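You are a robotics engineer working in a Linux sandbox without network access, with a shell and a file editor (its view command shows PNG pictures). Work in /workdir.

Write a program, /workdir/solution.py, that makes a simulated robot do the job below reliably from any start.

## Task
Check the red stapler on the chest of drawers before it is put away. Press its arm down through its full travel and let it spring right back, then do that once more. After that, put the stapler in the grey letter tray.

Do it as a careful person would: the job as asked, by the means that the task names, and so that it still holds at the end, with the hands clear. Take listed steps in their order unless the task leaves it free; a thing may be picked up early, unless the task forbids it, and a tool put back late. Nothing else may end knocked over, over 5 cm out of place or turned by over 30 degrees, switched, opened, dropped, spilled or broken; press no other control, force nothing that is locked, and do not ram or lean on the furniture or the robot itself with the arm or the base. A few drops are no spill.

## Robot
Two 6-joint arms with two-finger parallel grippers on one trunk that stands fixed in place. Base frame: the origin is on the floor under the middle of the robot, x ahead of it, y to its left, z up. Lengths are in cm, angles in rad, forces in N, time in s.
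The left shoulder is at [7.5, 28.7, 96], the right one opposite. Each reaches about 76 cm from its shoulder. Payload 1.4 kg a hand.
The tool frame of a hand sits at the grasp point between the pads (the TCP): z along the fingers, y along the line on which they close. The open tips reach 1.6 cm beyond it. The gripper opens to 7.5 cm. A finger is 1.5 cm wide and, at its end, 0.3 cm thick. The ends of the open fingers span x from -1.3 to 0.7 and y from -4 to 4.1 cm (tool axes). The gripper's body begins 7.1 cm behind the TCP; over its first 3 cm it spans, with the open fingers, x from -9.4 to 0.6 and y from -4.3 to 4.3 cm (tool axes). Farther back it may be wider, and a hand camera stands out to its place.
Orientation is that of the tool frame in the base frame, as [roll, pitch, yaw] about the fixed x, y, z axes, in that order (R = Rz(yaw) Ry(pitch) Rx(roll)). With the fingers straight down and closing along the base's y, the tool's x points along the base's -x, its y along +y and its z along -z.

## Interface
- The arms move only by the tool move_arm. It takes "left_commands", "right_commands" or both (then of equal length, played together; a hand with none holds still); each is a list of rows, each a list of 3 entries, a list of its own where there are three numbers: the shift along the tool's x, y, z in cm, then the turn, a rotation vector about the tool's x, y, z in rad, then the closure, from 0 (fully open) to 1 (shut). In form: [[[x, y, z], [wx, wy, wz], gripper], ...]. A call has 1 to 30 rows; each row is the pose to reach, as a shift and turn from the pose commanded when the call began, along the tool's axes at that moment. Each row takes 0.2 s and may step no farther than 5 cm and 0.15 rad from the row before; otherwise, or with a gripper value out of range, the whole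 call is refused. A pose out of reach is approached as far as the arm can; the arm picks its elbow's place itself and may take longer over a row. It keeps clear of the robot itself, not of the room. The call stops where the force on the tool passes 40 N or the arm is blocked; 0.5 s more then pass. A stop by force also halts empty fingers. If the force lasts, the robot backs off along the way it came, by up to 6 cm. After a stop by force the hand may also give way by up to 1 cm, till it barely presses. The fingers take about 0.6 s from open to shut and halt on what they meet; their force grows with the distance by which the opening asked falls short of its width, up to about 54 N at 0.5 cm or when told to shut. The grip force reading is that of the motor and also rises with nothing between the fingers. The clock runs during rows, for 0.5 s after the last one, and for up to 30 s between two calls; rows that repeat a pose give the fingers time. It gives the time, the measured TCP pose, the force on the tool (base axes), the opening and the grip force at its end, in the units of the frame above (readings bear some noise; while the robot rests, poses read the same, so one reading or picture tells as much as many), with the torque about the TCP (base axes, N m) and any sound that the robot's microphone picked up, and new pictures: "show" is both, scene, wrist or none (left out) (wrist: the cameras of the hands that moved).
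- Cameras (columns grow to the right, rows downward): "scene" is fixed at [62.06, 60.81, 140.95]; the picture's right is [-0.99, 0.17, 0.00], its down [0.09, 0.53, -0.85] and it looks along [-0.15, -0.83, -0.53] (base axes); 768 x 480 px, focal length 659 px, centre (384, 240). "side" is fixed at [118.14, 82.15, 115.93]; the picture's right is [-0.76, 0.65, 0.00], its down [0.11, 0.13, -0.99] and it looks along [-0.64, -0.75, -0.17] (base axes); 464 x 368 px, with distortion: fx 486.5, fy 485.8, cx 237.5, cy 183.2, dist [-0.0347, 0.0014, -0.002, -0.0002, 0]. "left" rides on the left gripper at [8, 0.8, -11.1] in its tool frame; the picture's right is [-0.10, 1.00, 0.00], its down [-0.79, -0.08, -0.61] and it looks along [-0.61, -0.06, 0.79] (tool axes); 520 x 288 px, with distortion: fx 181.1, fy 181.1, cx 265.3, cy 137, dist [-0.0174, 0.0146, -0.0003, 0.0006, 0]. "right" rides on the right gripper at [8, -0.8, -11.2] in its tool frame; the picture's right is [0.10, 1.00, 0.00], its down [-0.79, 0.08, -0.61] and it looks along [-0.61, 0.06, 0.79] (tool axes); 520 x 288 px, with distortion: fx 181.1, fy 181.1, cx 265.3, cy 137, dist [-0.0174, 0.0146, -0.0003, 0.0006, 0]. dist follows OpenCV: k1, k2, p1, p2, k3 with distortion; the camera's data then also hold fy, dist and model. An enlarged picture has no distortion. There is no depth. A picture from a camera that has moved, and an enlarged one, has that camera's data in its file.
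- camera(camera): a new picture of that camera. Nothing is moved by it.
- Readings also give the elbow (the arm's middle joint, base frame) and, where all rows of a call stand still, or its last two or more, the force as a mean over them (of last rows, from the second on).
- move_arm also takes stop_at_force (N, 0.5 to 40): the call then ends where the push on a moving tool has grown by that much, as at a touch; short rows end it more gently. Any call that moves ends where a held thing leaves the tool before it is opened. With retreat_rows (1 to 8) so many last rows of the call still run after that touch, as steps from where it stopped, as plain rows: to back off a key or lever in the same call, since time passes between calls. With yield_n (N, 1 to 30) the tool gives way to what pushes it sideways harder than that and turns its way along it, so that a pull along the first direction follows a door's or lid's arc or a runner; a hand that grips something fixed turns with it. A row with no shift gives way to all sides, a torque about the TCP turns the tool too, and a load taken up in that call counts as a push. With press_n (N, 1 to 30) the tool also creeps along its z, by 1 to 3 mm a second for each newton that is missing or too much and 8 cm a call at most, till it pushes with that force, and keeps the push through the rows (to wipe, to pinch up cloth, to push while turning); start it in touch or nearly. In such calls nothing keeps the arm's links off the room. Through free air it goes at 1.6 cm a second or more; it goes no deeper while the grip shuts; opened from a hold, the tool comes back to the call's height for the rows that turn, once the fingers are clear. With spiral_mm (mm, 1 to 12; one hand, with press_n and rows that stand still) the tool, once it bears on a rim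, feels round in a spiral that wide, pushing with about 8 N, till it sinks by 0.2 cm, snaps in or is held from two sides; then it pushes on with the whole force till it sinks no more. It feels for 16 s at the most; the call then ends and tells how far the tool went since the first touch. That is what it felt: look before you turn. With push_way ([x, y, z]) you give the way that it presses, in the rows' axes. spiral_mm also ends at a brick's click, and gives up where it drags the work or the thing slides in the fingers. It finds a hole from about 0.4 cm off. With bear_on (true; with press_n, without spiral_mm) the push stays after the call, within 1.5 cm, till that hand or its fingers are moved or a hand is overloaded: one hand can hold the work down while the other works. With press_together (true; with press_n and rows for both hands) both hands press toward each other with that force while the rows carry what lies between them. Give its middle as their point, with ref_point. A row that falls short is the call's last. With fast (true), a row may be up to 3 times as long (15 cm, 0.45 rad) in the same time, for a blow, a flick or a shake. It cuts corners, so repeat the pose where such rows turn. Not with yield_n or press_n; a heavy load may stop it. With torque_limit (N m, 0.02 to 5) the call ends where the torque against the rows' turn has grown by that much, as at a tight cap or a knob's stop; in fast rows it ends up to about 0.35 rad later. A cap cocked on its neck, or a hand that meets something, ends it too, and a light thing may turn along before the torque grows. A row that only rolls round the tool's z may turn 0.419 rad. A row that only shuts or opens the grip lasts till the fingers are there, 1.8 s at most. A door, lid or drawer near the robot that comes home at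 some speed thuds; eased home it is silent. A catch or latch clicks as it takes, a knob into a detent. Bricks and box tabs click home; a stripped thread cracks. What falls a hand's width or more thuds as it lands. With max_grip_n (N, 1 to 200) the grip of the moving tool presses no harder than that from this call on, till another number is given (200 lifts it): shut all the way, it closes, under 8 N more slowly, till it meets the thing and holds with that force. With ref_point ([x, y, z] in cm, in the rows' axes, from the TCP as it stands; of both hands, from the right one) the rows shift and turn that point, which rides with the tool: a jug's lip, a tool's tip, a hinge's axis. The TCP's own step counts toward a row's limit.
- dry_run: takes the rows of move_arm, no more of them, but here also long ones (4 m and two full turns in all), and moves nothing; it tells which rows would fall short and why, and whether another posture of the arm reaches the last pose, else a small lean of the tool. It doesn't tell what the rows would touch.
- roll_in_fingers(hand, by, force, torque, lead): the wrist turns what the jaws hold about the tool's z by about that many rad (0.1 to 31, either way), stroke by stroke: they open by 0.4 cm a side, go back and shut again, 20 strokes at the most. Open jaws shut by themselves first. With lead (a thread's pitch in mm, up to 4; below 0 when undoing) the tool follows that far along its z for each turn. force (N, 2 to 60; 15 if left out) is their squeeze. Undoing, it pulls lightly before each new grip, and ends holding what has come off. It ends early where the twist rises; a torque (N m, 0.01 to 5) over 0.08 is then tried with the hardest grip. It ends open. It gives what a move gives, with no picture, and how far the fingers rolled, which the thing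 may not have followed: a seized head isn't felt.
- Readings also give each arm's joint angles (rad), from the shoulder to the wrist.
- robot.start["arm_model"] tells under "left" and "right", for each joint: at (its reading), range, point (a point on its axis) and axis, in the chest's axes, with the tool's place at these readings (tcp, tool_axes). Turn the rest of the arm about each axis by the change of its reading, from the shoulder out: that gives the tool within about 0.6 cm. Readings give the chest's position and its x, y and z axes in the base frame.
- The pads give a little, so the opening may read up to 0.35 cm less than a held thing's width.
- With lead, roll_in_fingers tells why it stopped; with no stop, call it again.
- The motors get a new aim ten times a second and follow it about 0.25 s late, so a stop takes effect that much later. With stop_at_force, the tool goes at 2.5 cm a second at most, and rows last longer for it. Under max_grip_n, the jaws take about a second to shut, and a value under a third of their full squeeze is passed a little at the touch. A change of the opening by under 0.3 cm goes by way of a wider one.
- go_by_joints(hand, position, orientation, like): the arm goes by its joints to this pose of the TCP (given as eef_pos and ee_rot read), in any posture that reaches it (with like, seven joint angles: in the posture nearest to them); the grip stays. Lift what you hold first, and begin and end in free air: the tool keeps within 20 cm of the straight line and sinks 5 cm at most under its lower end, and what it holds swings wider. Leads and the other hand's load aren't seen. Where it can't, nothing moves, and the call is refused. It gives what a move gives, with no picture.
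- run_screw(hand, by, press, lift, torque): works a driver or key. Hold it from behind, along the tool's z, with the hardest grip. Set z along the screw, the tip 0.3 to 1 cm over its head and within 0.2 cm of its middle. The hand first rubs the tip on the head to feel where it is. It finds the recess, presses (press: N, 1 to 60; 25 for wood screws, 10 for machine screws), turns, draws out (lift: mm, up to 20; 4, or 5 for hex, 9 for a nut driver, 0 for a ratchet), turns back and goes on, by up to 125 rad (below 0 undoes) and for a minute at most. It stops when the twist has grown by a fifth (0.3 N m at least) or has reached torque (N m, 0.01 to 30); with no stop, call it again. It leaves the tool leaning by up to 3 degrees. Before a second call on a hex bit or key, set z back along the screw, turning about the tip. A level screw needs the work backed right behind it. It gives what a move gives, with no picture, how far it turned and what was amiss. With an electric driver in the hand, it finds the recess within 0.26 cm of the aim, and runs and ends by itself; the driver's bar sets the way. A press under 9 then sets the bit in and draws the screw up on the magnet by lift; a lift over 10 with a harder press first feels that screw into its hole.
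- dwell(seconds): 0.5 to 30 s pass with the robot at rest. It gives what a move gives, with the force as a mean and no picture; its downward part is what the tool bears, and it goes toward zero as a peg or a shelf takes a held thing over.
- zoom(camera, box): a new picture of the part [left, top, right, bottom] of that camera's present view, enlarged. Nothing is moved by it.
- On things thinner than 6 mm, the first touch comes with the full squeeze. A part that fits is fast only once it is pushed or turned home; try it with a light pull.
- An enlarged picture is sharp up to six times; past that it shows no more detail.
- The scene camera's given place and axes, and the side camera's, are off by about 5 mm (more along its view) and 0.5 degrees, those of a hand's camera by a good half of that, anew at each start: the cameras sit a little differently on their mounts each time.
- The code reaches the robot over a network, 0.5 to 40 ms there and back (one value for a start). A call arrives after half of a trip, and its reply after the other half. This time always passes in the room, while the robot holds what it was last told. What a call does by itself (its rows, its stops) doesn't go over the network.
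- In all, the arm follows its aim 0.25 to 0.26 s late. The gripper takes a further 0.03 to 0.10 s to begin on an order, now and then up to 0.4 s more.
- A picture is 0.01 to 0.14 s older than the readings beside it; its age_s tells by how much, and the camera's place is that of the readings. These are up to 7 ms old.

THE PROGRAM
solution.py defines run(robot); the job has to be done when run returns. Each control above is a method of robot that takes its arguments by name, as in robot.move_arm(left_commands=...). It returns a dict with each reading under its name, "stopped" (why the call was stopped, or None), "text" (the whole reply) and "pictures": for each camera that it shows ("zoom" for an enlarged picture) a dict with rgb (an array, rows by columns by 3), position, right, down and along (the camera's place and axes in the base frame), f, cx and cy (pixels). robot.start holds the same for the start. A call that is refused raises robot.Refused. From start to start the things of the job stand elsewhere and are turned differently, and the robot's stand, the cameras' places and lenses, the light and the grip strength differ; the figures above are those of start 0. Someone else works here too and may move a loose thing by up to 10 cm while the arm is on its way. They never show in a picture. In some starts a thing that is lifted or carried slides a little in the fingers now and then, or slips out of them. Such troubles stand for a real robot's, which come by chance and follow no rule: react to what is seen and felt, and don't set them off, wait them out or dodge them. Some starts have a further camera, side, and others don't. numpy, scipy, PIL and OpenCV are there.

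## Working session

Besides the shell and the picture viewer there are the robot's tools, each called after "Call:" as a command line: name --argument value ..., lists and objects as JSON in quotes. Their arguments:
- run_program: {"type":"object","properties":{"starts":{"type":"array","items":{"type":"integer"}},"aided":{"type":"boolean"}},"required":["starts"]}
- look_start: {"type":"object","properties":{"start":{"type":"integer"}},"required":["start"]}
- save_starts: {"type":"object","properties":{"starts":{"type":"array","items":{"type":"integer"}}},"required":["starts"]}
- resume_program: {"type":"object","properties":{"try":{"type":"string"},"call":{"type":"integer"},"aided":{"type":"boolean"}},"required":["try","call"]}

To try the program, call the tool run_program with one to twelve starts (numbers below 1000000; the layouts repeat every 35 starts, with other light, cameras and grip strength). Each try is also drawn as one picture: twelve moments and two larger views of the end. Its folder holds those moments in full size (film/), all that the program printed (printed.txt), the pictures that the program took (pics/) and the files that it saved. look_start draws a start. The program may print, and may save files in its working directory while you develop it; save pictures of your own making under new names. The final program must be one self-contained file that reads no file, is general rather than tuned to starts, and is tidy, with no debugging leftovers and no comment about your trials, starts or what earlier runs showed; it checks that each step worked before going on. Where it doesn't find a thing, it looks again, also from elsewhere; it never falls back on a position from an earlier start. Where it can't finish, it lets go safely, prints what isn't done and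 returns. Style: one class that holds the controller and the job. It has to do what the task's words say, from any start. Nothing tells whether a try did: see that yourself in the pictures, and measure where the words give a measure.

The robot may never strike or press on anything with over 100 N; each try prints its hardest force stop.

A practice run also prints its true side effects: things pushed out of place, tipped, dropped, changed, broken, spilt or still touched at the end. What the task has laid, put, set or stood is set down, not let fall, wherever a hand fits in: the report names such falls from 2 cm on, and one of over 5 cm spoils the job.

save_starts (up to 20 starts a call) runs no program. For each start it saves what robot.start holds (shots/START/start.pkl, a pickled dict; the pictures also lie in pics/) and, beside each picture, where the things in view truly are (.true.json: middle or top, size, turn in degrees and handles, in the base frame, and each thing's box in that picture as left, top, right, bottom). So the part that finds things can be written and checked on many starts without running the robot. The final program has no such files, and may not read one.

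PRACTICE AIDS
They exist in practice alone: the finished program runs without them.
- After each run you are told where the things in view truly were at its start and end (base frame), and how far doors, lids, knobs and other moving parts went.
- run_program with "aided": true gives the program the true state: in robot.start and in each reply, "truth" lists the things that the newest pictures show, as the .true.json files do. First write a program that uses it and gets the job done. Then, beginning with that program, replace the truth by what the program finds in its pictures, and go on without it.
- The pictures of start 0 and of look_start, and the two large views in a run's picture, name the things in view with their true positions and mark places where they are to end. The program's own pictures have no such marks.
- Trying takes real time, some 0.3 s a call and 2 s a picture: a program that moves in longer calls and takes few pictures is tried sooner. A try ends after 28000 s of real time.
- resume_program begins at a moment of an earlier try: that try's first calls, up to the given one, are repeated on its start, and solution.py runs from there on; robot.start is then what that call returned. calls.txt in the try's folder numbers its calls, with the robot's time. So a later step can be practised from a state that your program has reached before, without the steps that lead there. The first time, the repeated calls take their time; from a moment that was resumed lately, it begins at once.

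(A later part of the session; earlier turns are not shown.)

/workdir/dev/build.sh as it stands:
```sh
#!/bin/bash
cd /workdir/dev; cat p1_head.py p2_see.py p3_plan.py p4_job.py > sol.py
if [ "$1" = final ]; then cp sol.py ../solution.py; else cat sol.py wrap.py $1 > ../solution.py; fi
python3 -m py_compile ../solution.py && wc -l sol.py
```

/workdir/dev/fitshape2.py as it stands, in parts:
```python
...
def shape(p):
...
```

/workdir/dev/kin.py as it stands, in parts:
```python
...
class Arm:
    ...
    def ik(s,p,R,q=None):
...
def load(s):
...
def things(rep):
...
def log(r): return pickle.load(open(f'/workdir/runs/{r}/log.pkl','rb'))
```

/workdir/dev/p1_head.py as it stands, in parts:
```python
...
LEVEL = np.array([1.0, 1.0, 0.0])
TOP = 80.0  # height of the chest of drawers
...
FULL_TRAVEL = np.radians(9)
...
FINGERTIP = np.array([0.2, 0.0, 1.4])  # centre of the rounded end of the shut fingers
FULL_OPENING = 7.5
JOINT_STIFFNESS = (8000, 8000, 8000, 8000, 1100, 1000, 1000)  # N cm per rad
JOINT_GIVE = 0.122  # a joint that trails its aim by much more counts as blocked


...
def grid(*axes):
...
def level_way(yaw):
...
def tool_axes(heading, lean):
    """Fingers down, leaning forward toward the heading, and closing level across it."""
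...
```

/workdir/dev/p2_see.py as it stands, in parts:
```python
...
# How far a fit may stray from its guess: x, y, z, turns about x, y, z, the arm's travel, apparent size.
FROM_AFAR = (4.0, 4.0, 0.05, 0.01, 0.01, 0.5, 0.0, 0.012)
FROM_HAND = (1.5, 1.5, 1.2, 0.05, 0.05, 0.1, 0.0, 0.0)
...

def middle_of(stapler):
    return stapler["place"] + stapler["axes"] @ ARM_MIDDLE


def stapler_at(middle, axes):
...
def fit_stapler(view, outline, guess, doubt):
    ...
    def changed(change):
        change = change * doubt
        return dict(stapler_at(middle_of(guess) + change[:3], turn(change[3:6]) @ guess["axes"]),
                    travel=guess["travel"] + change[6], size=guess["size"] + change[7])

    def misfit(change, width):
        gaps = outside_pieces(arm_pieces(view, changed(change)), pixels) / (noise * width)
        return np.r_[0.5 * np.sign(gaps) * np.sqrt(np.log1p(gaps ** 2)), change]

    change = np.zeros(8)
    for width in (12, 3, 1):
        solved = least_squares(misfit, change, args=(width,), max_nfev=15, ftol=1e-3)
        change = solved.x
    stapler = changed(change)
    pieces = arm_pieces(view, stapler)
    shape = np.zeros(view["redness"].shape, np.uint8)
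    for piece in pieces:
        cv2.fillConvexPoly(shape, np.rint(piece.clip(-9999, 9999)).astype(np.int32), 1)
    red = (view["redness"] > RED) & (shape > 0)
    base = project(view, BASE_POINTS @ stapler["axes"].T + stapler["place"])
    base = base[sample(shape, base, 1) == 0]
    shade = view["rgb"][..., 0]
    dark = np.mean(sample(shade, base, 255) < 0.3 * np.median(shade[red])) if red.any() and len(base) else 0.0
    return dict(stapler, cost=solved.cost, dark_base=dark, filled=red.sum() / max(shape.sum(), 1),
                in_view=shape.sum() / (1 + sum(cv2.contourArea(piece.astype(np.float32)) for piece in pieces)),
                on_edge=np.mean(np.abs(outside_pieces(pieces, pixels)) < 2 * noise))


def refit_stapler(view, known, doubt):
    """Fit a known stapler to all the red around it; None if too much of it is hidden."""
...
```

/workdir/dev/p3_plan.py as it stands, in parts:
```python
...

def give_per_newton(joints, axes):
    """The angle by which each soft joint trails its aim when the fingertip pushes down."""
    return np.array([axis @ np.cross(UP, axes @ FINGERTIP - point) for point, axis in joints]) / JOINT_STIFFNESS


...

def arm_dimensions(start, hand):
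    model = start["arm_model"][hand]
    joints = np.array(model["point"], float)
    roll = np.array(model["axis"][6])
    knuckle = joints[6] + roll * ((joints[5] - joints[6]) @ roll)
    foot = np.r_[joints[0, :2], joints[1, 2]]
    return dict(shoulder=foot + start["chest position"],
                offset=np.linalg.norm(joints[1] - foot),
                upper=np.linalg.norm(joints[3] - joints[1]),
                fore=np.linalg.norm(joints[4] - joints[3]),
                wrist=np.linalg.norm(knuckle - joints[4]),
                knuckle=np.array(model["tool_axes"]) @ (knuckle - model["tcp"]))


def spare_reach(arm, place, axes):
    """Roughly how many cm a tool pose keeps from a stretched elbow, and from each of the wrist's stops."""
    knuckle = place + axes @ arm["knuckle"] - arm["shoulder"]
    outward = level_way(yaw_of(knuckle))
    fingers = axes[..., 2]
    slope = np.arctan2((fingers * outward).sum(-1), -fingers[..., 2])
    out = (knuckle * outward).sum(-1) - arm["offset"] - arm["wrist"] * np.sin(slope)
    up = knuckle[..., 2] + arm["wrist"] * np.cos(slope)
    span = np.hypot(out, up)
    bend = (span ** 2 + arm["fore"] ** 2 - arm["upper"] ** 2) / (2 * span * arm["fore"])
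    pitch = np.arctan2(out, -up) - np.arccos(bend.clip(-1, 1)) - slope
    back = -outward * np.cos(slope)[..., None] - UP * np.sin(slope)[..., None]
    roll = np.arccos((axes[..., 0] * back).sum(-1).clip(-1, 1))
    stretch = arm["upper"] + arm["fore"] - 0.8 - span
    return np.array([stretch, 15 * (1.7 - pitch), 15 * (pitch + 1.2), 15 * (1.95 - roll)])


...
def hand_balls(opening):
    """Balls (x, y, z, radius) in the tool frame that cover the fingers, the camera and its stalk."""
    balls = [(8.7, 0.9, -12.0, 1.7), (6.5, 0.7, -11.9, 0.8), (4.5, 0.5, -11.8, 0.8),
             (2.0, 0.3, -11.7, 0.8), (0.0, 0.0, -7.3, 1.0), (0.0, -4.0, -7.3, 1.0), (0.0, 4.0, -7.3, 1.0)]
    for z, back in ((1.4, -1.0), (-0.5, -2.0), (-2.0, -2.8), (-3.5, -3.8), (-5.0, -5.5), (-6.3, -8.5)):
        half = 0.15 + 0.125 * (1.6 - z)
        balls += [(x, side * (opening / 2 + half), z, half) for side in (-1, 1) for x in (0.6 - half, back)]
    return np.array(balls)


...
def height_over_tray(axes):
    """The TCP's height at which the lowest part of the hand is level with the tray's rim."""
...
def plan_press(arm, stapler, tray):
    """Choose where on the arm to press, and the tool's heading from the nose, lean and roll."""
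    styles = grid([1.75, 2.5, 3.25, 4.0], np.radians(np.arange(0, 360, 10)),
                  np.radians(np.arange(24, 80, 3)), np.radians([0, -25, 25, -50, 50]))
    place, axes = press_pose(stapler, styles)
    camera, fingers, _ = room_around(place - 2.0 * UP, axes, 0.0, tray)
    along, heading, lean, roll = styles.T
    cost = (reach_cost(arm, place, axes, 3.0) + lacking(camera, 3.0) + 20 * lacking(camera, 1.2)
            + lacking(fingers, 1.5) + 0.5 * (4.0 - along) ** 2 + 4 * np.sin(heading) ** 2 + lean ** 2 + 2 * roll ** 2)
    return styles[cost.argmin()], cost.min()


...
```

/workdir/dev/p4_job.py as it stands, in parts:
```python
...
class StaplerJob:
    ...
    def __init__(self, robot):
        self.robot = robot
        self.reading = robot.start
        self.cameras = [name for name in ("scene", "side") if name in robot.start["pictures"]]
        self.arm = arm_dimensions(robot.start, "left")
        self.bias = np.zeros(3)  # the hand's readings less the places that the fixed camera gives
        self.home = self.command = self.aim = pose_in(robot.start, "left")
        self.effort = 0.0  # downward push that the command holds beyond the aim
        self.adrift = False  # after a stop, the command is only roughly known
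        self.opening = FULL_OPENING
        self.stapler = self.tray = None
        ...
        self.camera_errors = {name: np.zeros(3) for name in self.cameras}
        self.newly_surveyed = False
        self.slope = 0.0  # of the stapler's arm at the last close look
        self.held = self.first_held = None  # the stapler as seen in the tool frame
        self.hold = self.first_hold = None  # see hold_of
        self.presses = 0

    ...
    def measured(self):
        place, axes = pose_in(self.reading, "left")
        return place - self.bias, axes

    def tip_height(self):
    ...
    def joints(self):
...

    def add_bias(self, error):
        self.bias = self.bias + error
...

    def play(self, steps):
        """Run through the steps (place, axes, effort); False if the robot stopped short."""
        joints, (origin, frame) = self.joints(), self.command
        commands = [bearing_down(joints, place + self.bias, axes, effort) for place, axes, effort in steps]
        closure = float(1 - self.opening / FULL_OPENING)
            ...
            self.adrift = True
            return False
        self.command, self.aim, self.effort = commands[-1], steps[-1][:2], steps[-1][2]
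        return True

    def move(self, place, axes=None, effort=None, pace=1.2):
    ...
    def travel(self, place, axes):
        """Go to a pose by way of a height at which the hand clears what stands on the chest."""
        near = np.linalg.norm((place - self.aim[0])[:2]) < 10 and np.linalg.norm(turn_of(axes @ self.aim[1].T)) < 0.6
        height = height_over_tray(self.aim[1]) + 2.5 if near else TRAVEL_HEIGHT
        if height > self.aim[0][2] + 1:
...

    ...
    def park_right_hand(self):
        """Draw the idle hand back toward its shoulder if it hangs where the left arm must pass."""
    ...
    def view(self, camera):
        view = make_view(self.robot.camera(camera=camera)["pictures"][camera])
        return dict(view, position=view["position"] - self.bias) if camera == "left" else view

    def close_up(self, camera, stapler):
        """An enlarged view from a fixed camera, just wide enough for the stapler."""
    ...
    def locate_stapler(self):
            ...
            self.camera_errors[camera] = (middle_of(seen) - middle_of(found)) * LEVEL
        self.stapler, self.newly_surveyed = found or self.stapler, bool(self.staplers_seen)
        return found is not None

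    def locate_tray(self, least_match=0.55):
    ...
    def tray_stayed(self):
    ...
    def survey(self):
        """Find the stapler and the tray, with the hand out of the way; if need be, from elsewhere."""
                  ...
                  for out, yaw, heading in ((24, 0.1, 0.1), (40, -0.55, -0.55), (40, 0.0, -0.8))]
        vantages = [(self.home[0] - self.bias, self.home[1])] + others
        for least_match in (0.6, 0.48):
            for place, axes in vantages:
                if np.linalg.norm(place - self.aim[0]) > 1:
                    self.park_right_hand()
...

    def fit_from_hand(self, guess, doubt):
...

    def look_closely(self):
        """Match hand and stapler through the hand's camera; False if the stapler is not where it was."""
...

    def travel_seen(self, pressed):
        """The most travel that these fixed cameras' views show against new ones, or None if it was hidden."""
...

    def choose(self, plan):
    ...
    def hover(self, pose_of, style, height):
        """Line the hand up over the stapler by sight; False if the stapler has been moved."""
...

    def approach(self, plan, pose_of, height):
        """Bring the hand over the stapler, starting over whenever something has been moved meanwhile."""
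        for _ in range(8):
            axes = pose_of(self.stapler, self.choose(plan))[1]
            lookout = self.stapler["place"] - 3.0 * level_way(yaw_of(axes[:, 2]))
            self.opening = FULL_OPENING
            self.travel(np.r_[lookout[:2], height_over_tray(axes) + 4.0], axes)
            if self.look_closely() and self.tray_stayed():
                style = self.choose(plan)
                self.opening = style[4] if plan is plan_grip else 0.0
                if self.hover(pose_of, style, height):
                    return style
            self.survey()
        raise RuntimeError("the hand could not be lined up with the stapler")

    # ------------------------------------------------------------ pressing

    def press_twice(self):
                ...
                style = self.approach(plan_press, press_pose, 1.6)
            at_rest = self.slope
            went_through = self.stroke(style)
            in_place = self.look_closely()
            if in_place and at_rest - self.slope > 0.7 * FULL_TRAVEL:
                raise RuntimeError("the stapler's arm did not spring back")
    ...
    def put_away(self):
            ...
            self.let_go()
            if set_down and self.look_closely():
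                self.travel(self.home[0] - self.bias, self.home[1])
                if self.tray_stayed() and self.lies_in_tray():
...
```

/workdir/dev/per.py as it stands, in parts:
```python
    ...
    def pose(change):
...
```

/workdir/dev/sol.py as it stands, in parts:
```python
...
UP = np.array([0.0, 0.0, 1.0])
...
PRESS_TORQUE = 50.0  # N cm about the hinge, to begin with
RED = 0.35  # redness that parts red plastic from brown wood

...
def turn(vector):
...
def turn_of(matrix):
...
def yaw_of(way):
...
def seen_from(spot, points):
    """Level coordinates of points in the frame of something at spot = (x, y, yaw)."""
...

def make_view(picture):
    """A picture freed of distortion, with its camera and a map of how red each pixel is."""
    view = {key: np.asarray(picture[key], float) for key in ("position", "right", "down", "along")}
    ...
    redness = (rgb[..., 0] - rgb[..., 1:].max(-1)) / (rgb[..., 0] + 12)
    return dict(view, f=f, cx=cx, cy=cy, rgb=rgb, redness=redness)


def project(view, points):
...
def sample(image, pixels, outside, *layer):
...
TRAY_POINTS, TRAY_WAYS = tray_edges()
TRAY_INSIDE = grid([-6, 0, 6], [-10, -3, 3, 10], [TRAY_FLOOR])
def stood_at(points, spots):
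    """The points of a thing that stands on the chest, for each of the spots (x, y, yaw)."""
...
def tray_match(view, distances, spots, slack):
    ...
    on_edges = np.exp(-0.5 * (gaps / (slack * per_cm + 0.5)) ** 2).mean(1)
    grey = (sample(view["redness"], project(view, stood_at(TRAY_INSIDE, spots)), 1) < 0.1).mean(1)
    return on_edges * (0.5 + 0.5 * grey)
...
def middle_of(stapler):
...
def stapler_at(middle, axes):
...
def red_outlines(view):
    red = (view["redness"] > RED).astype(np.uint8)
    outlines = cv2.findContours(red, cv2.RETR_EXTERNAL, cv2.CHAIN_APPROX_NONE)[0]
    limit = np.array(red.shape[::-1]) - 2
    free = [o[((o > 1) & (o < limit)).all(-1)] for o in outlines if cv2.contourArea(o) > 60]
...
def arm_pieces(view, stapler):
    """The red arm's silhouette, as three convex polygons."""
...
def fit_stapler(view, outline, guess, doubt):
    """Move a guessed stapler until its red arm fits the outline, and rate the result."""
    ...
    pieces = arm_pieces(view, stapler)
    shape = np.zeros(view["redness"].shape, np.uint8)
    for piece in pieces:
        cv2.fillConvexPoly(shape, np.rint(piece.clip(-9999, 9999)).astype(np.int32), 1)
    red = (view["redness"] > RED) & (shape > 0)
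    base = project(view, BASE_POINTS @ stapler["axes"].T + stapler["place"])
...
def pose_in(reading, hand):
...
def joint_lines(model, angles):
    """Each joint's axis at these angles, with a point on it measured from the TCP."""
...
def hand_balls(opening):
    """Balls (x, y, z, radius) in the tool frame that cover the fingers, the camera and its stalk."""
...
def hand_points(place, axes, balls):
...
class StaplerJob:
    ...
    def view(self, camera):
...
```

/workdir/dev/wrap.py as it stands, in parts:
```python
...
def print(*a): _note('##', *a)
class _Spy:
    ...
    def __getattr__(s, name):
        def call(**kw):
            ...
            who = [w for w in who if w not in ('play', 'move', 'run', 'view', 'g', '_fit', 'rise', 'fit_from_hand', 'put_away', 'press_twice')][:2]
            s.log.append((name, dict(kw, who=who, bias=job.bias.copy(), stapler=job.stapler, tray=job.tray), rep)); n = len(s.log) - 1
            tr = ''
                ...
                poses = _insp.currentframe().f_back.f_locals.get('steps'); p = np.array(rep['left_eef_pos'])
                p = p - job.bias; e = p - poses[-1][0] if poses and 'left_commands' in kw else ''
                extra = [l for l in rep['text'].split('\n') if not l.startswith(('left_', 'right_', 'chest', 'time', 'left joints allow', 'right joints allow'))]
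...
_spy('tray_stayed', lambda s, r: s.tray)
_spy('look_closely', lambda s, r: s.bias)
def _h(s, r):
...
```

```bash
cd /workdir/dev && python3 - <<'EOF'
p=open('p2_see.py').read()
p=p.replace('''    """A picture freed of distortion, with its camera and a map of how red each pixel is."""''','''    """A picture freed of distortion, with its camera and maps of what is red and what is not red at all."""''')
p=p.replace('''    return dict(view, f=f, cx=cx, cy=cy, rgb=rgb, redness=redness)
''','''    return dict(view, f=f, cx=cx, cy=cy, rgb=rgb, red=red_patches(rgb, redness), dull=redness < DULL)
''')
p=p.replace('''def make_view(picture):''','''def red_patches(rgb, redness):
    """What is plainly red, grown out to the next sharp edge so that a pale sheen is taken in."""
    plain = (redness > RED).astype(np.uint8)
    beyond = (redness < DULL) | (cv2.dilate(plain, np.ones((21, 21), np.uint8)) == 0)
    labels = np.where(beyond, 1, 2 * cv2.erode(plain, np.ones((3, 3), np.uint8))).astype(np.int32)
    cv2.watershed(rgb.astype(np.uint8), labels)
    return np.pad(labels[1:-1, 1:-1] != 1, 1).astype(np.uint8)


def make_view(picture):''')
p=p.replace('''(sample(view["redness"], project(view, stood_at(TRAY_INSIDE, spots)), 1) < 0.1).mean(1)''','''sample(view["dull"], project(view, stood_at(TRAY_INSIDE, spots)), False).mean(1)''')
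p=p.replace('''    red = (view["redness"] > RED).astype(np.uint8)
    outlines = cv2.findContours(red, cv2.RETR_EXTERNAL, cv2.CHAIN_APPROX_NONE)[0]
    limit = np.array(red.shape[::-1]) - 2''','''    outlines = cv2.findContours(view["red"], cv2.RETR_EXTERNAL, cv2.CHAIN_APPROX_NONE)[0]
    limit = np.array(view["red"].shape[::-1]) - 2''')
p=p.replace('''np.zeros(view["redness"].shape, np.uint8)''','''np.zeros_like(view["red"])''').replace('''red = (view["redness"] > RED) & (shape > 0)''','''red = (view["red"] & shape) > 0''')
assert 'view["redness"]' not in p
open('p2_see.py','w').write(p)
p=open('p1_head.py').read()
p=p.replace("RED = 0.35  # redness that parts red plastic from brown wood","RED, DULL = 0.35, 0.1  # the redness of brown wood lies between these")
open('p1_head.py','w').write(p)
EOF
./build.sh; cat > tpost.py <<'EOF'
from kin import *
from sol import *
import sys
np.set_printoptions(precision=1,suppress=True,linewidth=200,sign=' ',floatmode='fixed')
for r in sys.argv[1:]:
    L=log(r);print(r);first=None
    for n,(name,kw,rep) in enumerate(L):
        if 'left_eef_pos' in rep:pose=pose_in(rep,'left');q=rep['left_joint angles']
        if name=='camera' and kw['camera']=='left':
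            st=things(rep)['stapler'];S=stapler_at(np.r_[st['centre'][:2],84.2],turn(UP*np.radians(st['yaw']+180)))
            v=make_view(rep['pictures']['left'])
            f=min([fit_stapler(v,o,S,(2,2,2,.08,.08,.1,0,0)) for o in red_outlines(v)],key=lambda f:f['cost']-30*f['filled'])
            R=f['axes']@S['axes'].T
            true_tcp=middle_of(S)+R.T@(pose[0]-middle_of(f));tw=np.r_[pose[0]-true_tcp,turn_of(R)]
            J=np.array([np.r_[np.cross(p,a),a] for p,a in joint_lines(L[0][2]['arm_model']['left'],q)]).T
            J=np.c_[J*.03,np.eye(6)[:,:3]*.5]
            if first is None:first=np.linalg.pinv(J)@tw
            k=np.array([1,1,1,57.3,57.3,57.3])
            print(f"lean {np.degrees(np.arccos(-pose[1][2,2])):.0f} d{np.linalg.norm(middle_of(f)-v['position']):.0f} v{f['in_view']:.2f} c{f['cost']:.0f}",tw*k,'pred',J@first*k,'dq',(np.linalg.pinv(J)@tw)[[0,1,3,4,5,6]]*.03*57.3)
EOF
python3 tpost.py 014_start{0,4,6,14}
```

```text
958 sol.py
014_start0
lean 26 d30 v0.83 c6 [ 0.3 -0.5  2.4 -1.6 -4.9 -2.6] pred [ 0.3 -0.5  2.4 -1.6 -4.9 -2.6] dq [ 0.6 -2.0 -1.2 -1.9 -0.5 -2.1]
lean 16 d32 v0.82 c6 [-0.0 -0.2  2.4 -1.9 -3.5 -3.3] pred [ 0.4 -0.5  2.0 -2.0 -4.7 -2.7] dq [ 0.4 -2.4 -1.0 -0.6 -1.1 -2.7]
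lean 26 d30 v0.84 c5 [ 0.2 -0.7  2.4 -0.2 -5.6 -2.7] pred [ 0.3 -0.5  2.4 -1.6 -5.0 -2.6] dq [ 1.1 -2.1 -1.2 -1.8  1.2 -2.3]
lean 40 d28 v0.84 c4 [-1.1  0.1  0.5 -0.9 -3.8 -1.8] pred [ 0.3 -0.5  2.7 -1.1 -5.3 -2.5] dq [ 0.4 -2.0  1.7 -3.4 -0.5 -1.5]
lean 54 d30 v0.79 c6 [-0.5 -0.1  2.8 -1.0 -5.6 -1.7] pred [ 0.3 -0.4  2.8 -0.6 -5.5 -2.2] dq [ 0.4 -3.4  0.7 -2.7 -0.5 -1.7]
lean 55 d23 v0.80 c5 [-0.6 -0.6  2.5 -1.3 -6.2 -1.3] pred [ 0.3 -0.5  3.1 -0.7 -5.5 -2.1] dq [ 0.8 -2.8  1.0 -4.3  0.2 -1.2]
lean 58 d16 v0.85 c9 [ 0.3 -1.6  4.7 -4.6 -8.6 -1.2] pred [ 0.0 -0.6  3.6 -0.9 -5.4 -2.1] dq [ 0.9 -1.7 -2.1 -5.9 -0.6  0.3]
014_start4
lean 26 d29 v0.86 c4 [-1.3  0.6 -0.5  1.7  2.6  4.5] pred [-1.3  0.6 -0.5  1.7  2.6  4.5] dq [ 0.0 -0.3  1.2  2.2  2.4  3.8]
lean 11 d33 v0.85 c5 [-1.5  0.9  0.2  2.1  3.1  5.0] pred [-1.4  0.6 -0.2  2.8  2.1  4.2] dq [-0.6 -0.5  1.2  3.1  1.3  4.3]
lean 26 d30 v0.86 c4 [-1.1  1.1  0.0  1.4  4.3  4.2] pred [-1.5  0.6 -0.5  2.2  3.4  4.3] dq [-0.8 -0.4  1.0  3.2  1.0  3.3]
lean 39 d27 v0.85 c5 [-1.0  0.9 -0.0  1.8  4.6  3.0] pred [-1.5  0.5 -0.8  1.4  4.3  4.2] dq [-0.3 -0.6  0.8  3.7  1.8  2.3]
lean 53 d29 v0.80 c5 [-1.1  1.0 -0.5  0.3  5.5  2.1] pred [-1.5  0.3 -1.1  0.5  5.2  3.9] dq [-0.7 -0.1  0.5  4.0  0.4  1.9]
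lean 54 d22 v0.42 c6 [-1.4  1.3 -1.1 -1.1  4.8  2.2] pred [-1.4  0.4 -1.1  0.6  5.1  3.9] dq [-1.3 -0.3  1.7  1.5 -0.9  2.8]
lean 61 d17 v0.07 c3 [-0.6  1.1 -1.5 -1.1  3.8  2.6] pred [-1.1  0.5 -1.3  0.4  5.1  3.8] dq [-0.9  0.4  0.9  0.2  0.1  3.4]
014_start6
lean 26 d28 v0.81 c5 [ 0.1  0.0  1.4 -3.5 -2.1  0.7] pred [ 0.1  0.0  1.4 -3.5 -2.1  0.7] dq [-0.7 -1.3 -0.7 -1.3 -2.1  1.0]
lean 12 d32 v0.81 c4 [-0.2 -0.2  1.3 -0.9 -2.6  0.5] pred [ 0.1 -0.1  1.0 -3.4 -2.1  1.2] dq [ 0.2 -1.6 -0.6 -0.7  0.3  0.6]
lean 26 d28 v0.81 c5 [ 0.1 -0.1  1.2 -2.2 -2.7  0.9] pred [ 0.1  0.0  1.4 -3.4 -2.1  0.7] dq [-0.2 -1.2 -0.7 -1.5 -0.6  1.0]
lean 39 d27 v0.77 c6 [-0.2 -0.1  1.2 -2.0 -3.8  0.5] pred [ 0.1  0.0  1.6 -3.3 -2.1  0.2] dq [ 0.0 -2.0  0.7 -3.1 -0.0  0.7]
lean 53 d31 v0.71 c6 [-0.0 -0.1  1.2 -2.5 -3.7  0.5] pred [ 0.0  0.0  1.6 -3.0 -2.3 -0.4] dq [-0.2 -1.8  0.8 -3.5 -0.4  1.0]
lean 55 d23 v0.71 c7 [-0.3 -0.4  1.3 -2.4 -3.7  0.5] pred [ 0.1  0.1  1.8 -3.0 -2.2 -0.5] dq [ 0.3 -1.6  0.9 -3.8  0.0  1.2]
lean 36 d23 v0.80 c5 [ 0.4 -0.7  2.0 -2.1 -4.8  0.6] pred [ 0.1  0.1  1.6 -3.3 -2.1  0.3] dq [ 0.4 -1.3 -1.1 -2.8  0.5  0.9]
014_start14
lean 25 d25 v0.89 c3 [-0.5  0.3 -0.2  0.6  0.9  5.3] pred [-0.5  0.3 -0.2  0.6  0.9  5.3] dq [-0.3 -0.1  0.5  0.7  2.3  4.5]
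lean 12 d28 v0.90 c3 [-0.7  0.3 -0.1  2.1  0.2  5.1] pred [-0.5  0.3 -0.1  1.6  0.5  5.2] dq [-0.1 -0.3  0.6  0.7  2.9  4.5]
lean 25 d25 v0.87 c4 [-1.1  0.1 -0.1  3.0  0.4  5.0] pred [-0.7  0.4 -0.3  1.2  1.9  5.2] dq [ 0.7 -0.7  0.7  0.2  4.6  4.4]
lean 39 d27 v0.84 c4 [-0.9  0.2 -0.3  1.4  2.5  4.7] pred [-0.7  0.3 -0.4  0.4  2.9  5.0] dq [ 0.1 -0.6  0.7  0.9  3.2  4.0]
lean 54 d30 v0.78 c4 [-0.9 -0.0 -0.3  0.9  3.4  4.1] pred [-0.7  0.2 -0.6 -0.4  3.8  4.5] dq [ 0.2 -0.8  0.7  1.5  3.4  3.4]
lean 54 d24 v0.55 c3 [-0.8 -0.0 -0.7 -0.4  2.7  4.1] pred [-0.6  0.3 -0.6 -0.4  3.7  4.6] dq [-0.1 -0.4  1.2 -0.4  2.2  4.1]
lean 43 d17 v0.06 c4 [-0.5  0.1 -0.3 -0.4  3.3  4.3] pred [-0.5  0.4 -0.4  0.2  2.8  5.0] dq [-0.2 -0.1  0.4  1.1  1.3  4.4]
```

```bash
cd /workdir/dev && cat > /tmp/o.py <<'EOF'
import sys;sys.path.insert(0,'/workdir/dev')
from kin import *
from sol import *
np.set_printoptions(precision=2,suppress=True,linewidth=200)
L=log('012_start4');rep=L[53][2];pose=pose_in(rep,'left');q=rep['left_joint angles']
print('read lean',np.degrees(np.arccos(-pose[1][2,2])),'heading',np.degrees(yaw_of(pose[1][:,2])),'y up',np.degrees(pose[1][2,1]),'stapler yaw est',np.degrees(yaw_of(L[53][1]['stapler']['axes'][:,0])))
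J=np.array([np.r_[np.cross(p,a),a] for p,a in joint_lines(L[0][2]['arm_model']['left'],q)]).T
tw=J@np.radians([-.7,-.4,0,1.0,3.2,1.2,3.0]);R=turn(tw[3:]).T;P=pose[0]-tw[:3];A=R@pose[1]
pic=json.load(open('/workdir/runs/013_start4/pics/067_left.json'));pic=dict(L[50][2]['pictures']['left'],**{k:pic[k] for k in('position','right','down','along')},rgb=cv2.imread('/workdir/runs/013_start4/pics/067_left.png')[...,::-1])
v=make_view(pic);v['position']=P+R@(v['position']-pose[0])
for k in('right','down','along'):v[k]=R@v[k]
S=stapler_at(np.array([64.5,-.2,84.2]),turn(UP*np.radians(-44)));tray=np.array([48,-9.2,np.radians(-138)])
print('true lean',np.degrees(np.arccos(-A[2,2])),np.degrees(yaw_of(A[:,2])),(P-S['place'])@S['axes'],(v['position']-S['place'])@S['axes'])
for p in([1.4,-5.15,-6.9],[.7,-3.1,1.6]):w=P+A@p;print(seen_from(tray,w),w[2])
im=cv2.resize(v['rgb'].astype(np.uint8)[...,::-1],None,fx=2,fy=2)
for p in arm_pieces(v,S):cv2.polylines(im,[np.rint(p*2).astype(np.int32)],True,(0,255,0),1)
W=stood_at(TRAY_POINTS,tray[None])[0];W=W[(W-v['position'])@v['along']>1]
for p in project(v,W):cv2.circle(im,tuple(np.rint(p*2).astype(int).tolist()),3,(0,255,255),-1)
for p in project(v,hand_points(P,A,hand_balls(5.6))[7:]):cv2.circle(im,tuple(np.rint(p*2).astype(int).tolist()),3,(255,255,0),-1)
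cv2.imwrite('/workdir/pics/a.png',im)
EOF
python3 /tmp/o.py
```

```text
read lean 53.55450386385118 heading -39.90032418030804 y up 1.484704024297418 stapler yaw est -41.99041273423306
true lean 57.37256115336322 -41.40522302676053 [1.29 0.55 4.52] [-12.33   1.49   3.94]
[-13.17  -0.59] 86.67213128753359
[-16.02   6.76] 82.83412871667817
```

View /workdir/pics/a.png

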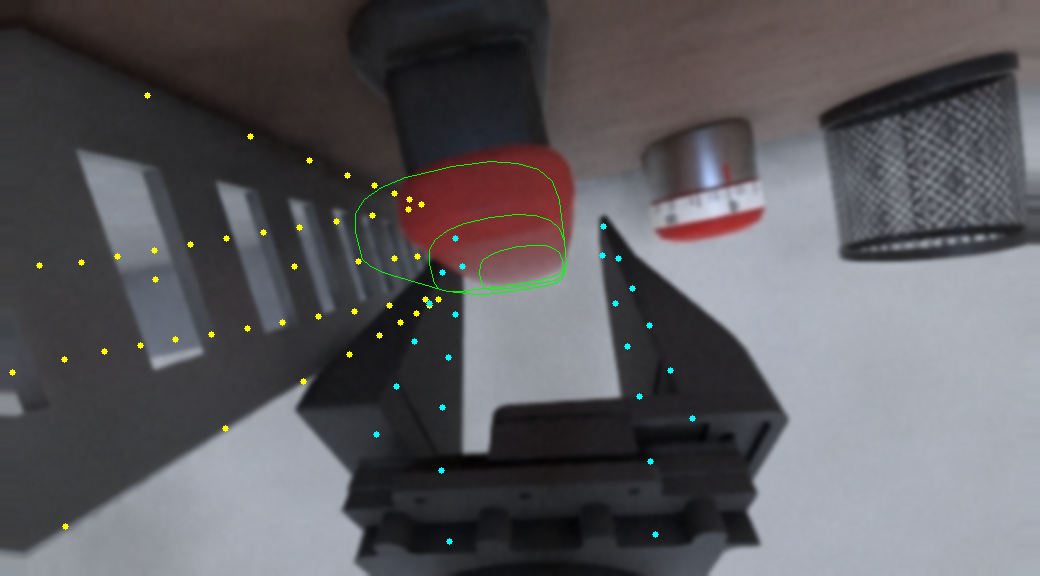

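```bash
cd /workdir/dev && cat > /tmp/f.py <<'EOF'
import sys;sys.path.insert(0,'/workdir/dev')
from kin import *
from sol import *
np.set_printoptions(precision=2,suppress=True,linewidth=200)
L=log('012_start4');out=[]
for n in (26,46):
    rep=L[n-1][2];P,A=pose_in(rep,'left');v=make_view(L[n][2]['pictures']['left']);w=rep['left_grip_width']
    c=A.T@(v['position']-P);g=v['rgb'].mean(-1);rows=[]
    for phi in np.radians(np.arange(29,75,2.5)):
        t=np.linspace(-1.15,1.0,2000)
        pts=c+np.c_[-np.sin(phi)+0*t,t,np.cos(phi)+0*t]*10
        dark=sample(g,project(v,pts@A.T+P),255)<62
        if phi<np.radians(40):dark&=np.abs(t+.05)<(.2 if w<1 else .42)+(phi-.5)
        rows.append((phi,t[dark].min() if dark.any() else np.nan,t[dark].max() if dark.any() else np.nan))
    out.append((w,np.array(rows)))
print(c,out[0][0],out[1][0])
for a,b in zip(out[0][1],out[1][1]):
    r=(out[1][0]-out[0][0])/((b[2]-b[1])-(a[2]-a[1]))
    print(round(np.degrees(a[0])),np.array([c[0]-r*np.sin(a[0]),c[2]+r*np.cos(a[0]),r*(a[2]-a[1])/2]))
EOF
python3 /tmp/f.py
```

```text
[  7.96   0.84 -11.09] 0.0 7.51
29 [nan nan nan]
32 [1.14 0.04 0.32]
34 [ 1.2  -1.06  0.47]
36 [ 1.15 -1.89  0.7 ]
39 [ 1.26 -2.82  1.  ]
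42 [ 1.17 -3.41  1.33]
44 [ 1.13 -4.02  1.62]
46 [ 1.16 -4.64  1.85]
49 [ 1.21 -5.22  2.05]
52 [ 1.17 -5.68  2.23]
54 [ 1.12 -6.12  2.3 ]
56 [ 1.04 -6.51  2.3 ]
59 [-1.15 -5.62  3.75]
62 [-2.67 -5.32  4.45]
64 [-16.08   0.64  12.89]
66 [-31.56   6.1   20.68]
69 [-108.44   33.59   60.15]
72 [-153.54   42.95   75.47]
74 [-inf  inf  inf]/tmp/f.py:18: RuntimeWarning: divide by zero encountered in scalar divide
  r=(out[1][0]-out[0][0])/((b[2]-b[1])-(a[2]-a[1]))
```

```bash
cd /workdir/dev && cat > /tmp/b.py <<'EOF'
import sys,glob,re;sys.path.insert(0,'/workdir/dev')
from kin import *
from sol import *
np.set_printoptions(precision=2,suppress=True,linewidth=200)
rows=[]
for f in sorted(glob.glob('/workdir/runs/*/log.pkl')):
    r=f.split('/')[-2]
    if r<'007':continue
    L=log(r);P,R=pose_in(L[0][2],'left');prev=L[0][2];A=Arm(L[0][2],'left');ok=True
    for n,(name,kw,rep) in enumerate(L):
        if name=='go_by_joints':P,R=np.array(kw['position']),Rotation.from_euler('xyz',kw['orientation']).as_matrix();ok=True
        if name=='move_arm' and 'left_commands' in kw:
            k=int(re.search(r'row (\d+)',rep['stopped']).group(1))-1 if rep['stopped'] else -1
            row=kw['left_commands'][k];P,R=P+R@row[0],R@turn(row[1])
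            ref=prev if rep['stopped'] else rep;p,a=pose_in(ref,'left')
            if ok and (rep['stopped'] or np.linalg.norm(p-P)>5.6):
                q=np.array(ref['left_joint angles'])[A.idx];qc,_=A.ik(P,R,q)
                rows.append((np.linalg.norm(p-P),f"{r} {n} {'BLOCK' if rep['stopped'] else '     '} row{k+1}/{len(kw['left_commands'])} cz{P[2]:.1f} d{np.linalg.norm(p-P):.1f} dz{p[2]-P[2]:.1f} rot{np.linalg.norm(turn_of(R@a.T)):.2f} dq{qc-q} F{ref['left_wrist_force'][2]}"))
            if rep['stopped']:ok=False
        if 'left_eef_pos' in rep:prev=rep
for d,t in sorted(rows):print(t)
EOF
python3 /tmp/b.py | tail -32
```

```text
009_start4 20 BLOCK row12/12 cz77.1 d9.3 dz8.7 rot0.20 dq[-0.    0.11  0.02  0.06  0.02  0.  ] F-0.6
008_start22 20 BLOCK row4/4 cz77.1 d9.5 dz8.4 rot0.26 dq[-0.    0.06  0.03  0.16  0.    0.01] F5.6
008_start6 27       row0/4 cz78.6 d9.6 dz8.0 rot0.26 dq[ 0.    0.09  0.05  0.12  0.   -0.  ] F13.6
009_start25 67       row0/7 cz100.8 d9.6 dz-5.7 rot0.30 dq[ 0.1  -0.07 -0.02 -0.09 -0.11 -0.08] F-4.4
007_start0 25       row0/14 cz79.4 d9.6 dz8.4 rot0.25 dq[-0.    0.06  0.05  0.14 -0.01  0.01] F6.5
008_start6 28       row0/4 cz78.3 d9.8 dz8.2 rot0.27 dq[ 0.    0.1   0.05  0.12  0.   -0.  ] F12.0
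007_start8 30       row0/5 cz77.0 d10.0 dz8.8 rot0.26 dq[ 0.    0.1   0.05  0.1   0.08 -0.01] F14.4
007_start8 18       row0/5 cz76.8 d10.2 dz8.9 rot0.27 dq[ 0.    0.1   0.05  0.12  0.08 -0.01] F11.7
009_start4 15 BLOCK row12/12 cz77.1 d10.2 dz9.8 rot0.19 dq[ 0.    0.14 -0.    0.06  0.01 -0.  ] F0.3
008_start6 29       row0/4 cz78.0 d10.3 dz8.5 rot0.28 dq[ 0.    0.1   0.05  0.13  0.   -0.  ] F13.3
008_start6 30       row0/4 cz77.7 d10.7 dz8.8 rot0.29 dq[ 0.    0.1   0.06  0.13  0.   -0.  ] F13.7
008_start6 31       row0/4 cz77.4 d11.1 dz9.1 rot0.30 dq[ 0.    0.11  0.05  0.14  0.   -0.  ] F15.6
008_start6 32       row0/4 cz77.1 d11.4 dz9.3 rot0.31 dq[ 0.    0.11  0.06  0.14  0.   -0.  ] F14.3
008_start6 33       row0/4 cz76.8 d11.8 dz9.6 rot0.32 dq[0.   0.11 0.07 0.13 0.01 0.  ] F14.9
007_start22 16 BLOCK row14/14 cz76.9 d11.8 dz11.1 rot0.25 dq[-0.    0.13  0.02  0.1  -0.01  0.01] F-0.4
008_start6 34       row0/4 cz76.5 d12.1 dz9.8 rot0.33 dq[-0.    0.11  0.07  0.14  0.01 -0.  ] F15.1
008_start6 35       row0/4 cz76.3 d12.5 dz10.1 rot0.34 dq[0.   0.12 0.07 0.15 0.01 0.  ] F18.0
008_start6 36       row0/4 cz76.0 d12.9 dz10.4 rot0.35 dq[0.   0.12 0.07 0.16 0.01 0.  ] F17.6
007_start0 26 BLOCK row5/5 cz76.5 d13.1 dz11.3 rot0.35 dq[-0.    0.09  0.06  0.19 -0.01  0.02] F6.5
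008_start6 37 BLOCK row4/4 cz75.7 d13.3 dz10.6 rot0.37 dq[0.   0.13 0.07 0.17 0.01 0.  ] F17.6
009_start25 69       row0/18 cz101.4 d28.9 dz-6.3 rot0.77 dq[ 0.44 -0.19  0.25 -0.38 -0.19 -0.19] F-6.1
009_start25 73       row0/16 cz100.7 d45.3 dz-5.6 rot0.83 dq[ 0.81 -0.37  0.63 -0.66  0.07  0.05] F-6.1
009_start25 88       row0/19 cz65.3 d46.9 dz36.3 rot0.79 dq[ 1.32  1.29  1.46 -2.9  -0.27  0.61] F-2.5
009_start25 87       row0/19 cz75.5 d52.6 dz26.5 rot0.79 dq[ 1.55  0.59  0.64 -1.45  0.37  0.73] F0.9
009_start25 97       row0/13 cz72.3 d53.9 dz28.5 rot0.80 dq[ 1.42  0.11  1.22 -1.68 -0.03  0.7 ] F2.6
009_start25 93       row0/24 cz76.9 d55.9 dz24.6 rot0.79 dq[ 1.33  0.22  0.72 -1.23  0.1   0.59] F2.7
009_start25 77       row0/29 cz93.6 d65.8 dz1.6 rot0.90 dq[ 1.15  0.14  0.08 -0.69  0.33  0.23] F-6.2
009_start25 86       row0/6 cz85.7 d69.1 dz15.5 rot0.80 dq[ 1.13  0.53 -0.22 -0.58  0.32  0.22] F-2.2
009_start25 81       row0/22 cz83.6 d69.4 dz11.6 rot0.89 dq[ 1.12  0.71 -0.65 -0.52  0.3   0.22] F-5.9
009_start25 82       row0/3 cz83.0 d69.6 dz12.2 rot0.88 dq[ 1.12  0.72 -0.67 -0.5   0.29  0.22] F-1.9
009_start25 83       row0/4 cz83.0 d70.4 dz15.1 rot0.83 dq[ 1.12  0.76 -0.67 -0.41  0.31  0.21] F-2.8
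009_start25 84       row0/3 cz83.0 d70.4 dz15.2 rot0.83 dq[ 1.12  0.76 -0.67 -0.41  0.31  0.21] F-2.4
```

```bash
cd /workdir/dev && cat > ed.py <<'EOF'
def edit(name,*pairs):
    p=open(name).read()
    for a,b in pairs:
        if isinstance(a,tuple):
            i=p.index(a[0]);j=p.index(a[1],i);p=p[:i]+b+p[j:]
        else:
            assert p.count(a)==1,(p.count(a),a);p=p.replace(a,b)
    open(name,'w').write(p)
EOF
python3 - <<'EOF'
from ed import edit
edit('p1_head.py',("JOINT_GIVE = 0.122  # a joint that trails its aim by much more counts as blocked\n",
'''# How far the joints may stand from their readings, and a fixed camera's places from the true ones.
HAND_DOUBT = np.array([0.012, 0.024, 0.0, 0.022, 0.04, 0.035, 0.047, 1.0, 1.0, 0.3])
'''))
edit('p2_see.py',(("FROM_AFAR = (","\n\n\ndef middle_of"),'''FROM_AFAR = np.diag([4.0, 4.0, 0.05, 0.01, 0.01, 0.5, 0.0, 0.012])
IN_FINGERS = np.diag([0.8, 0.8, 0.8, 0.08, 0.08, 0.08, 0.0, 0.0])
ONLY_TRAVEL = np.diag([0.1, 0.1, 0.02, 0.004, 0.004, 0.01, 0.15, 0.0])'''),
("change = change * doubt","change = doubt @ change"),
("change = np.zeros(8)","change = np.zeros(doubt.shape[1])"),
("return dict(stapler, cost=solved.cost, dark_base=dark, filled","return dict(stapler, change=change, cost=solved.cost, dark_base=dark, filled"))
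edit('p3_plan.py',
(("def give_per_newton","def arm_dimensions"),'''def error_modes(joints, point):
    """How a point, given from the TCP, shifts and turns with each of the errors in HAND_DOUBT."""
    by_joints = np.array([np.r_[np.cross(axis, point - on_axis), axis] for on_axis, axis in joints]).T
    return np.c_[by_joints, np.eye(6, 3)] * HAND_DOUBT


def bearing_down(joints, place, axes, force):
    """The command with which the soft arm, standing at this pose, pushes its fingertip straight down."""
    tip, shift = axes @ FINGERTIP, np.zeros(3)
    for (point, axis), stiffness in zip(joints[::-1], JOINT_STIFFNESS[::-1]):
        give = turn(axis * force * (axis @ np.cross(UP, tip - point)) / stiffness)
        shift, axes = point + give @ (shift - point), give @ axes
    return place + shift, axes


'''),
('''(knuckle - model["tcp"]))
''','''(knuckle - model["tcp"]),
                shift=np.zeros(3), skew=np.eye(3))


def as_read(arm, place, axes):
    """What the motors read when the hand truly stands at this pose."""
    return place + arm["shift"], arm["skew"] @ axes


def as_true(arm, place, axes):
    return place - arm["shift"], arm["skew"].T @ axes
'''),
('''    knuckle = place + axes @ arm["knuckle"] - arm["shoulder"]
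''','''    place, axes = as_read(arm, place, axes)
    knuckle = place + axes @ arm["knuckle"] - arm["shoulder"]
'''),
(("    for z, back in (","    return np.array(balls)"),'''    for z, back, thickness in ((1.4, -1.0, 0.3), (-0.5, -2.0, 0.5), (-2.0, -2.8, 0.85), (-3.3, -3.8, 1.35),
                               (-4.5, -5.0, 1.85), (-5.7, -7.0, 2.3), (-6.8, -8.5, 2.35)):
        balls += [(x, side * (opening / 2 + thickness - 0.15), z, 0.15) for side in (-1, 1) for x in (0.8, back)]
'''),
("grid([1.75, 2.5, 3.25, 4.0]","grid([2.2, 3.0, 3.8, 4.6]"),("(4.0 - along) ** 2","(4.6 - along) ** 2"))
edit('p4_job.py',
("        self.bias = np.zeros(3)  # the hand's readings less the places that the fixed camera gives\n","        self.hand_errors = np.zeros(len(HAND_DOUBT))\n"),
("        self.newly_surveyed = False\n",""),
('''        place, axes = pose_in(self.reading, "left")
        return place - self.bias, axes
''','''        return as_true(self.arm, *pose_in(self.reading, "left"))
'''),
(("    def add_bias","    def play"),'''    def reckon(self):
        """Work out how far the hand's readings are off in the present posture."""
        aim = as_read(self.arm, *self.aim)
        error = error_modes(self.joints(), np.zeros(3)) @ self.hand_errors
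        self.arm.update(shift=error[:3], skew=turn(error[3:]))
        self.aim = as_true(self.arm, *aim)

'''),
("bearing_down(joints, place + self.bias, axes, effort) for place, axes, effort in steps]","bearing_down(joints, *as_read(self.arm, *pose), effort) for *pose, effort in steps]"),
('''steps[-1][:2], steps[-1][2]
''','''steps[-1][:2], steps[-1][2]
        self.reckon()
'''),
("height = height_over_tray(self.aim[1]) + 2.5 if near","height = max(height_over_tray(self.aim[1]), height_over_tray(axes)) + 2.5 if near"),
('''        return dict(view, position=view["position"] - self.bias) if camera == "left" else view
''','''        if camera == "left":
            place, back = self.reading["left_eef_pos"], self.arm["skew"].T
            view.update({key: back @ view[key] for key in ("right", "down", "along")},
                        position=self.measured()[0] + back @ (view["position"] - place))
        return view
'''),
("        self.stapler, self.newly_surveyed = found or self.stapler, bool(self.staplers_seen)\n        return found is not None\n",
'''        self.stapler = found or self.stapler
        return found is not None

    def stapler_stayed(self):
        """Whether a fixed camera still shows the stapler where it found it."""
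        for camera, known in self.staplers_seen.items():
            fit = refit_stapler(self.close_up(camera, known), known, FROM_AFAR)
            if fit and np.linalg.norm(middle_of(fit) - middle_of(known)) < 0.8:
                return True
        return False
'''),
("vantages = [(self.home[0] - self.bias, self.home[1])] + others","vantages = [self.home] + others"),
("if np.linalg.norm(place - self.aim[0]) > 1:","if np.linalg.norm(place - self.aim[0]) > 4:"),
(("    def look_closely","    def travel_seen"),'''    def look_closely(self, limit=1.5, doubt=0.4):
        """Correct the hand's errors by how its camera shows the stapler; False if that is farther off than the limit."""
        middle, axes = middle_of(self.stapler), self.stapler["axes"]
        modes = error_modes(self.joints(), middle - self.measured()[0])
        fit = self.fit_from_hand(stapler_at(middle, axes), doubt * np.eye(8, 6) @ modes)
        if not fit or np.linalg.norm((middle_of(fit) - middle)[:2]) > limit:
            return False
        if fit["axes"][:, 0] @ axes[:, 0] < np.cos(0.2):
            return False
        self.hand_errors = self.hand_errors + doubt * fit["change"]
        self.droop = (axes - fit["axes"])[2, 0]
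        self.reckon()
        return True

    def take_bearings(self):
        """Find the things from afar, then match the hand to them from where its camera sees the whole stapler."""
        for attempt in range(5):
            self.survey()
            self.park_right_hand()
            heading = yaw_of(self.stapler["place"] - self.arm["shoulder"])
            lookout = self.stapler["place"] * LEVEL - 6.0 * level_way(heading) + (TOP + 14.5) * UP
            self.opening = FULL_OPENING
            self.travel(lookout, tool_axes(heading, 0.5))
            if self.look_closely(limit=5.0 if self.stapler_stayed() else 1.5 + attempt, doubt=1.0):
                return
        raise RuntimeError("the hand's camera does not show the stapler where the fixed cameras do")

'''),
("        self.slope = 0.0  # of the stapler's arm at the last close look\n","        self.droop = 0.0  # of the stapler's arm between the last two close looks\n"),
(("    def approach","    # ------------------------------------------------------------ pressing"),'''    def approach(self, plan, pose_of, height):
        """Bring the hand over the stapler, starting over whenever something has been moved meanwhile."""
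        for _ in range(5):
            style = self.choose(plan)
            place, axes = pose_of(self.stapler, style)
            self.travel(np.r_[place[:2], max(place[2] + height + 1.5, height_over_tray(axes) + 2.0)], axes)
            if self.look_closely() and self.tray_stayed():
                self.opening = style[4] if plan is plan_grip else 0.0
                if self.hover(pose_of, style, height) and self.tray_stayed():
                    return style
            self.take_bearings()
        raise RuntimeError("the hand could not be lined up with the stapler")

'''),
("            at_rest = self.slope\n",""),("at_rest - self.slope > 0.7 * FULL_TRAVEL","self.droop > FULL_TRAVEL / 2"),
('''                self.survey()
                style = None''','''                self.take_bearings()
                style = None'''),
("self.travel(self.home[0] - self.bias, self.home[1])","self.travel(*self.home)"),
("if set_down and self.look_closely():","if set_down and self.look_closely(limit=2.5, doubt=1.0):"),
('''            self.survey()
            if set_down''','''            self.take_bearings()
            if set_down'''),
('''            self.survey()
            self.park_right_hand()
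            self.press_twice()''','''            self.take_bearings()
            self.press_twice()'''))
edit('wrap.py',("bias=job.bias.copy()","bias=job.arm['shift'].copy(), skew=job.arm['skew'].copy(), errors=job.hand_errors.copy()"),("p = p - job.bias;","p = p - job.arm['shift'];"),
("lambda s, r: s.bias)","lambda s, r: f\"{s.arm['shift']} {np.degrees(turn_of(s.arm['skew'])).round(1)}\")\n_spy('stapler_stayed', lambda s, r: '')"))
EOF
./build.sh
```

```text
991 sol.py
```

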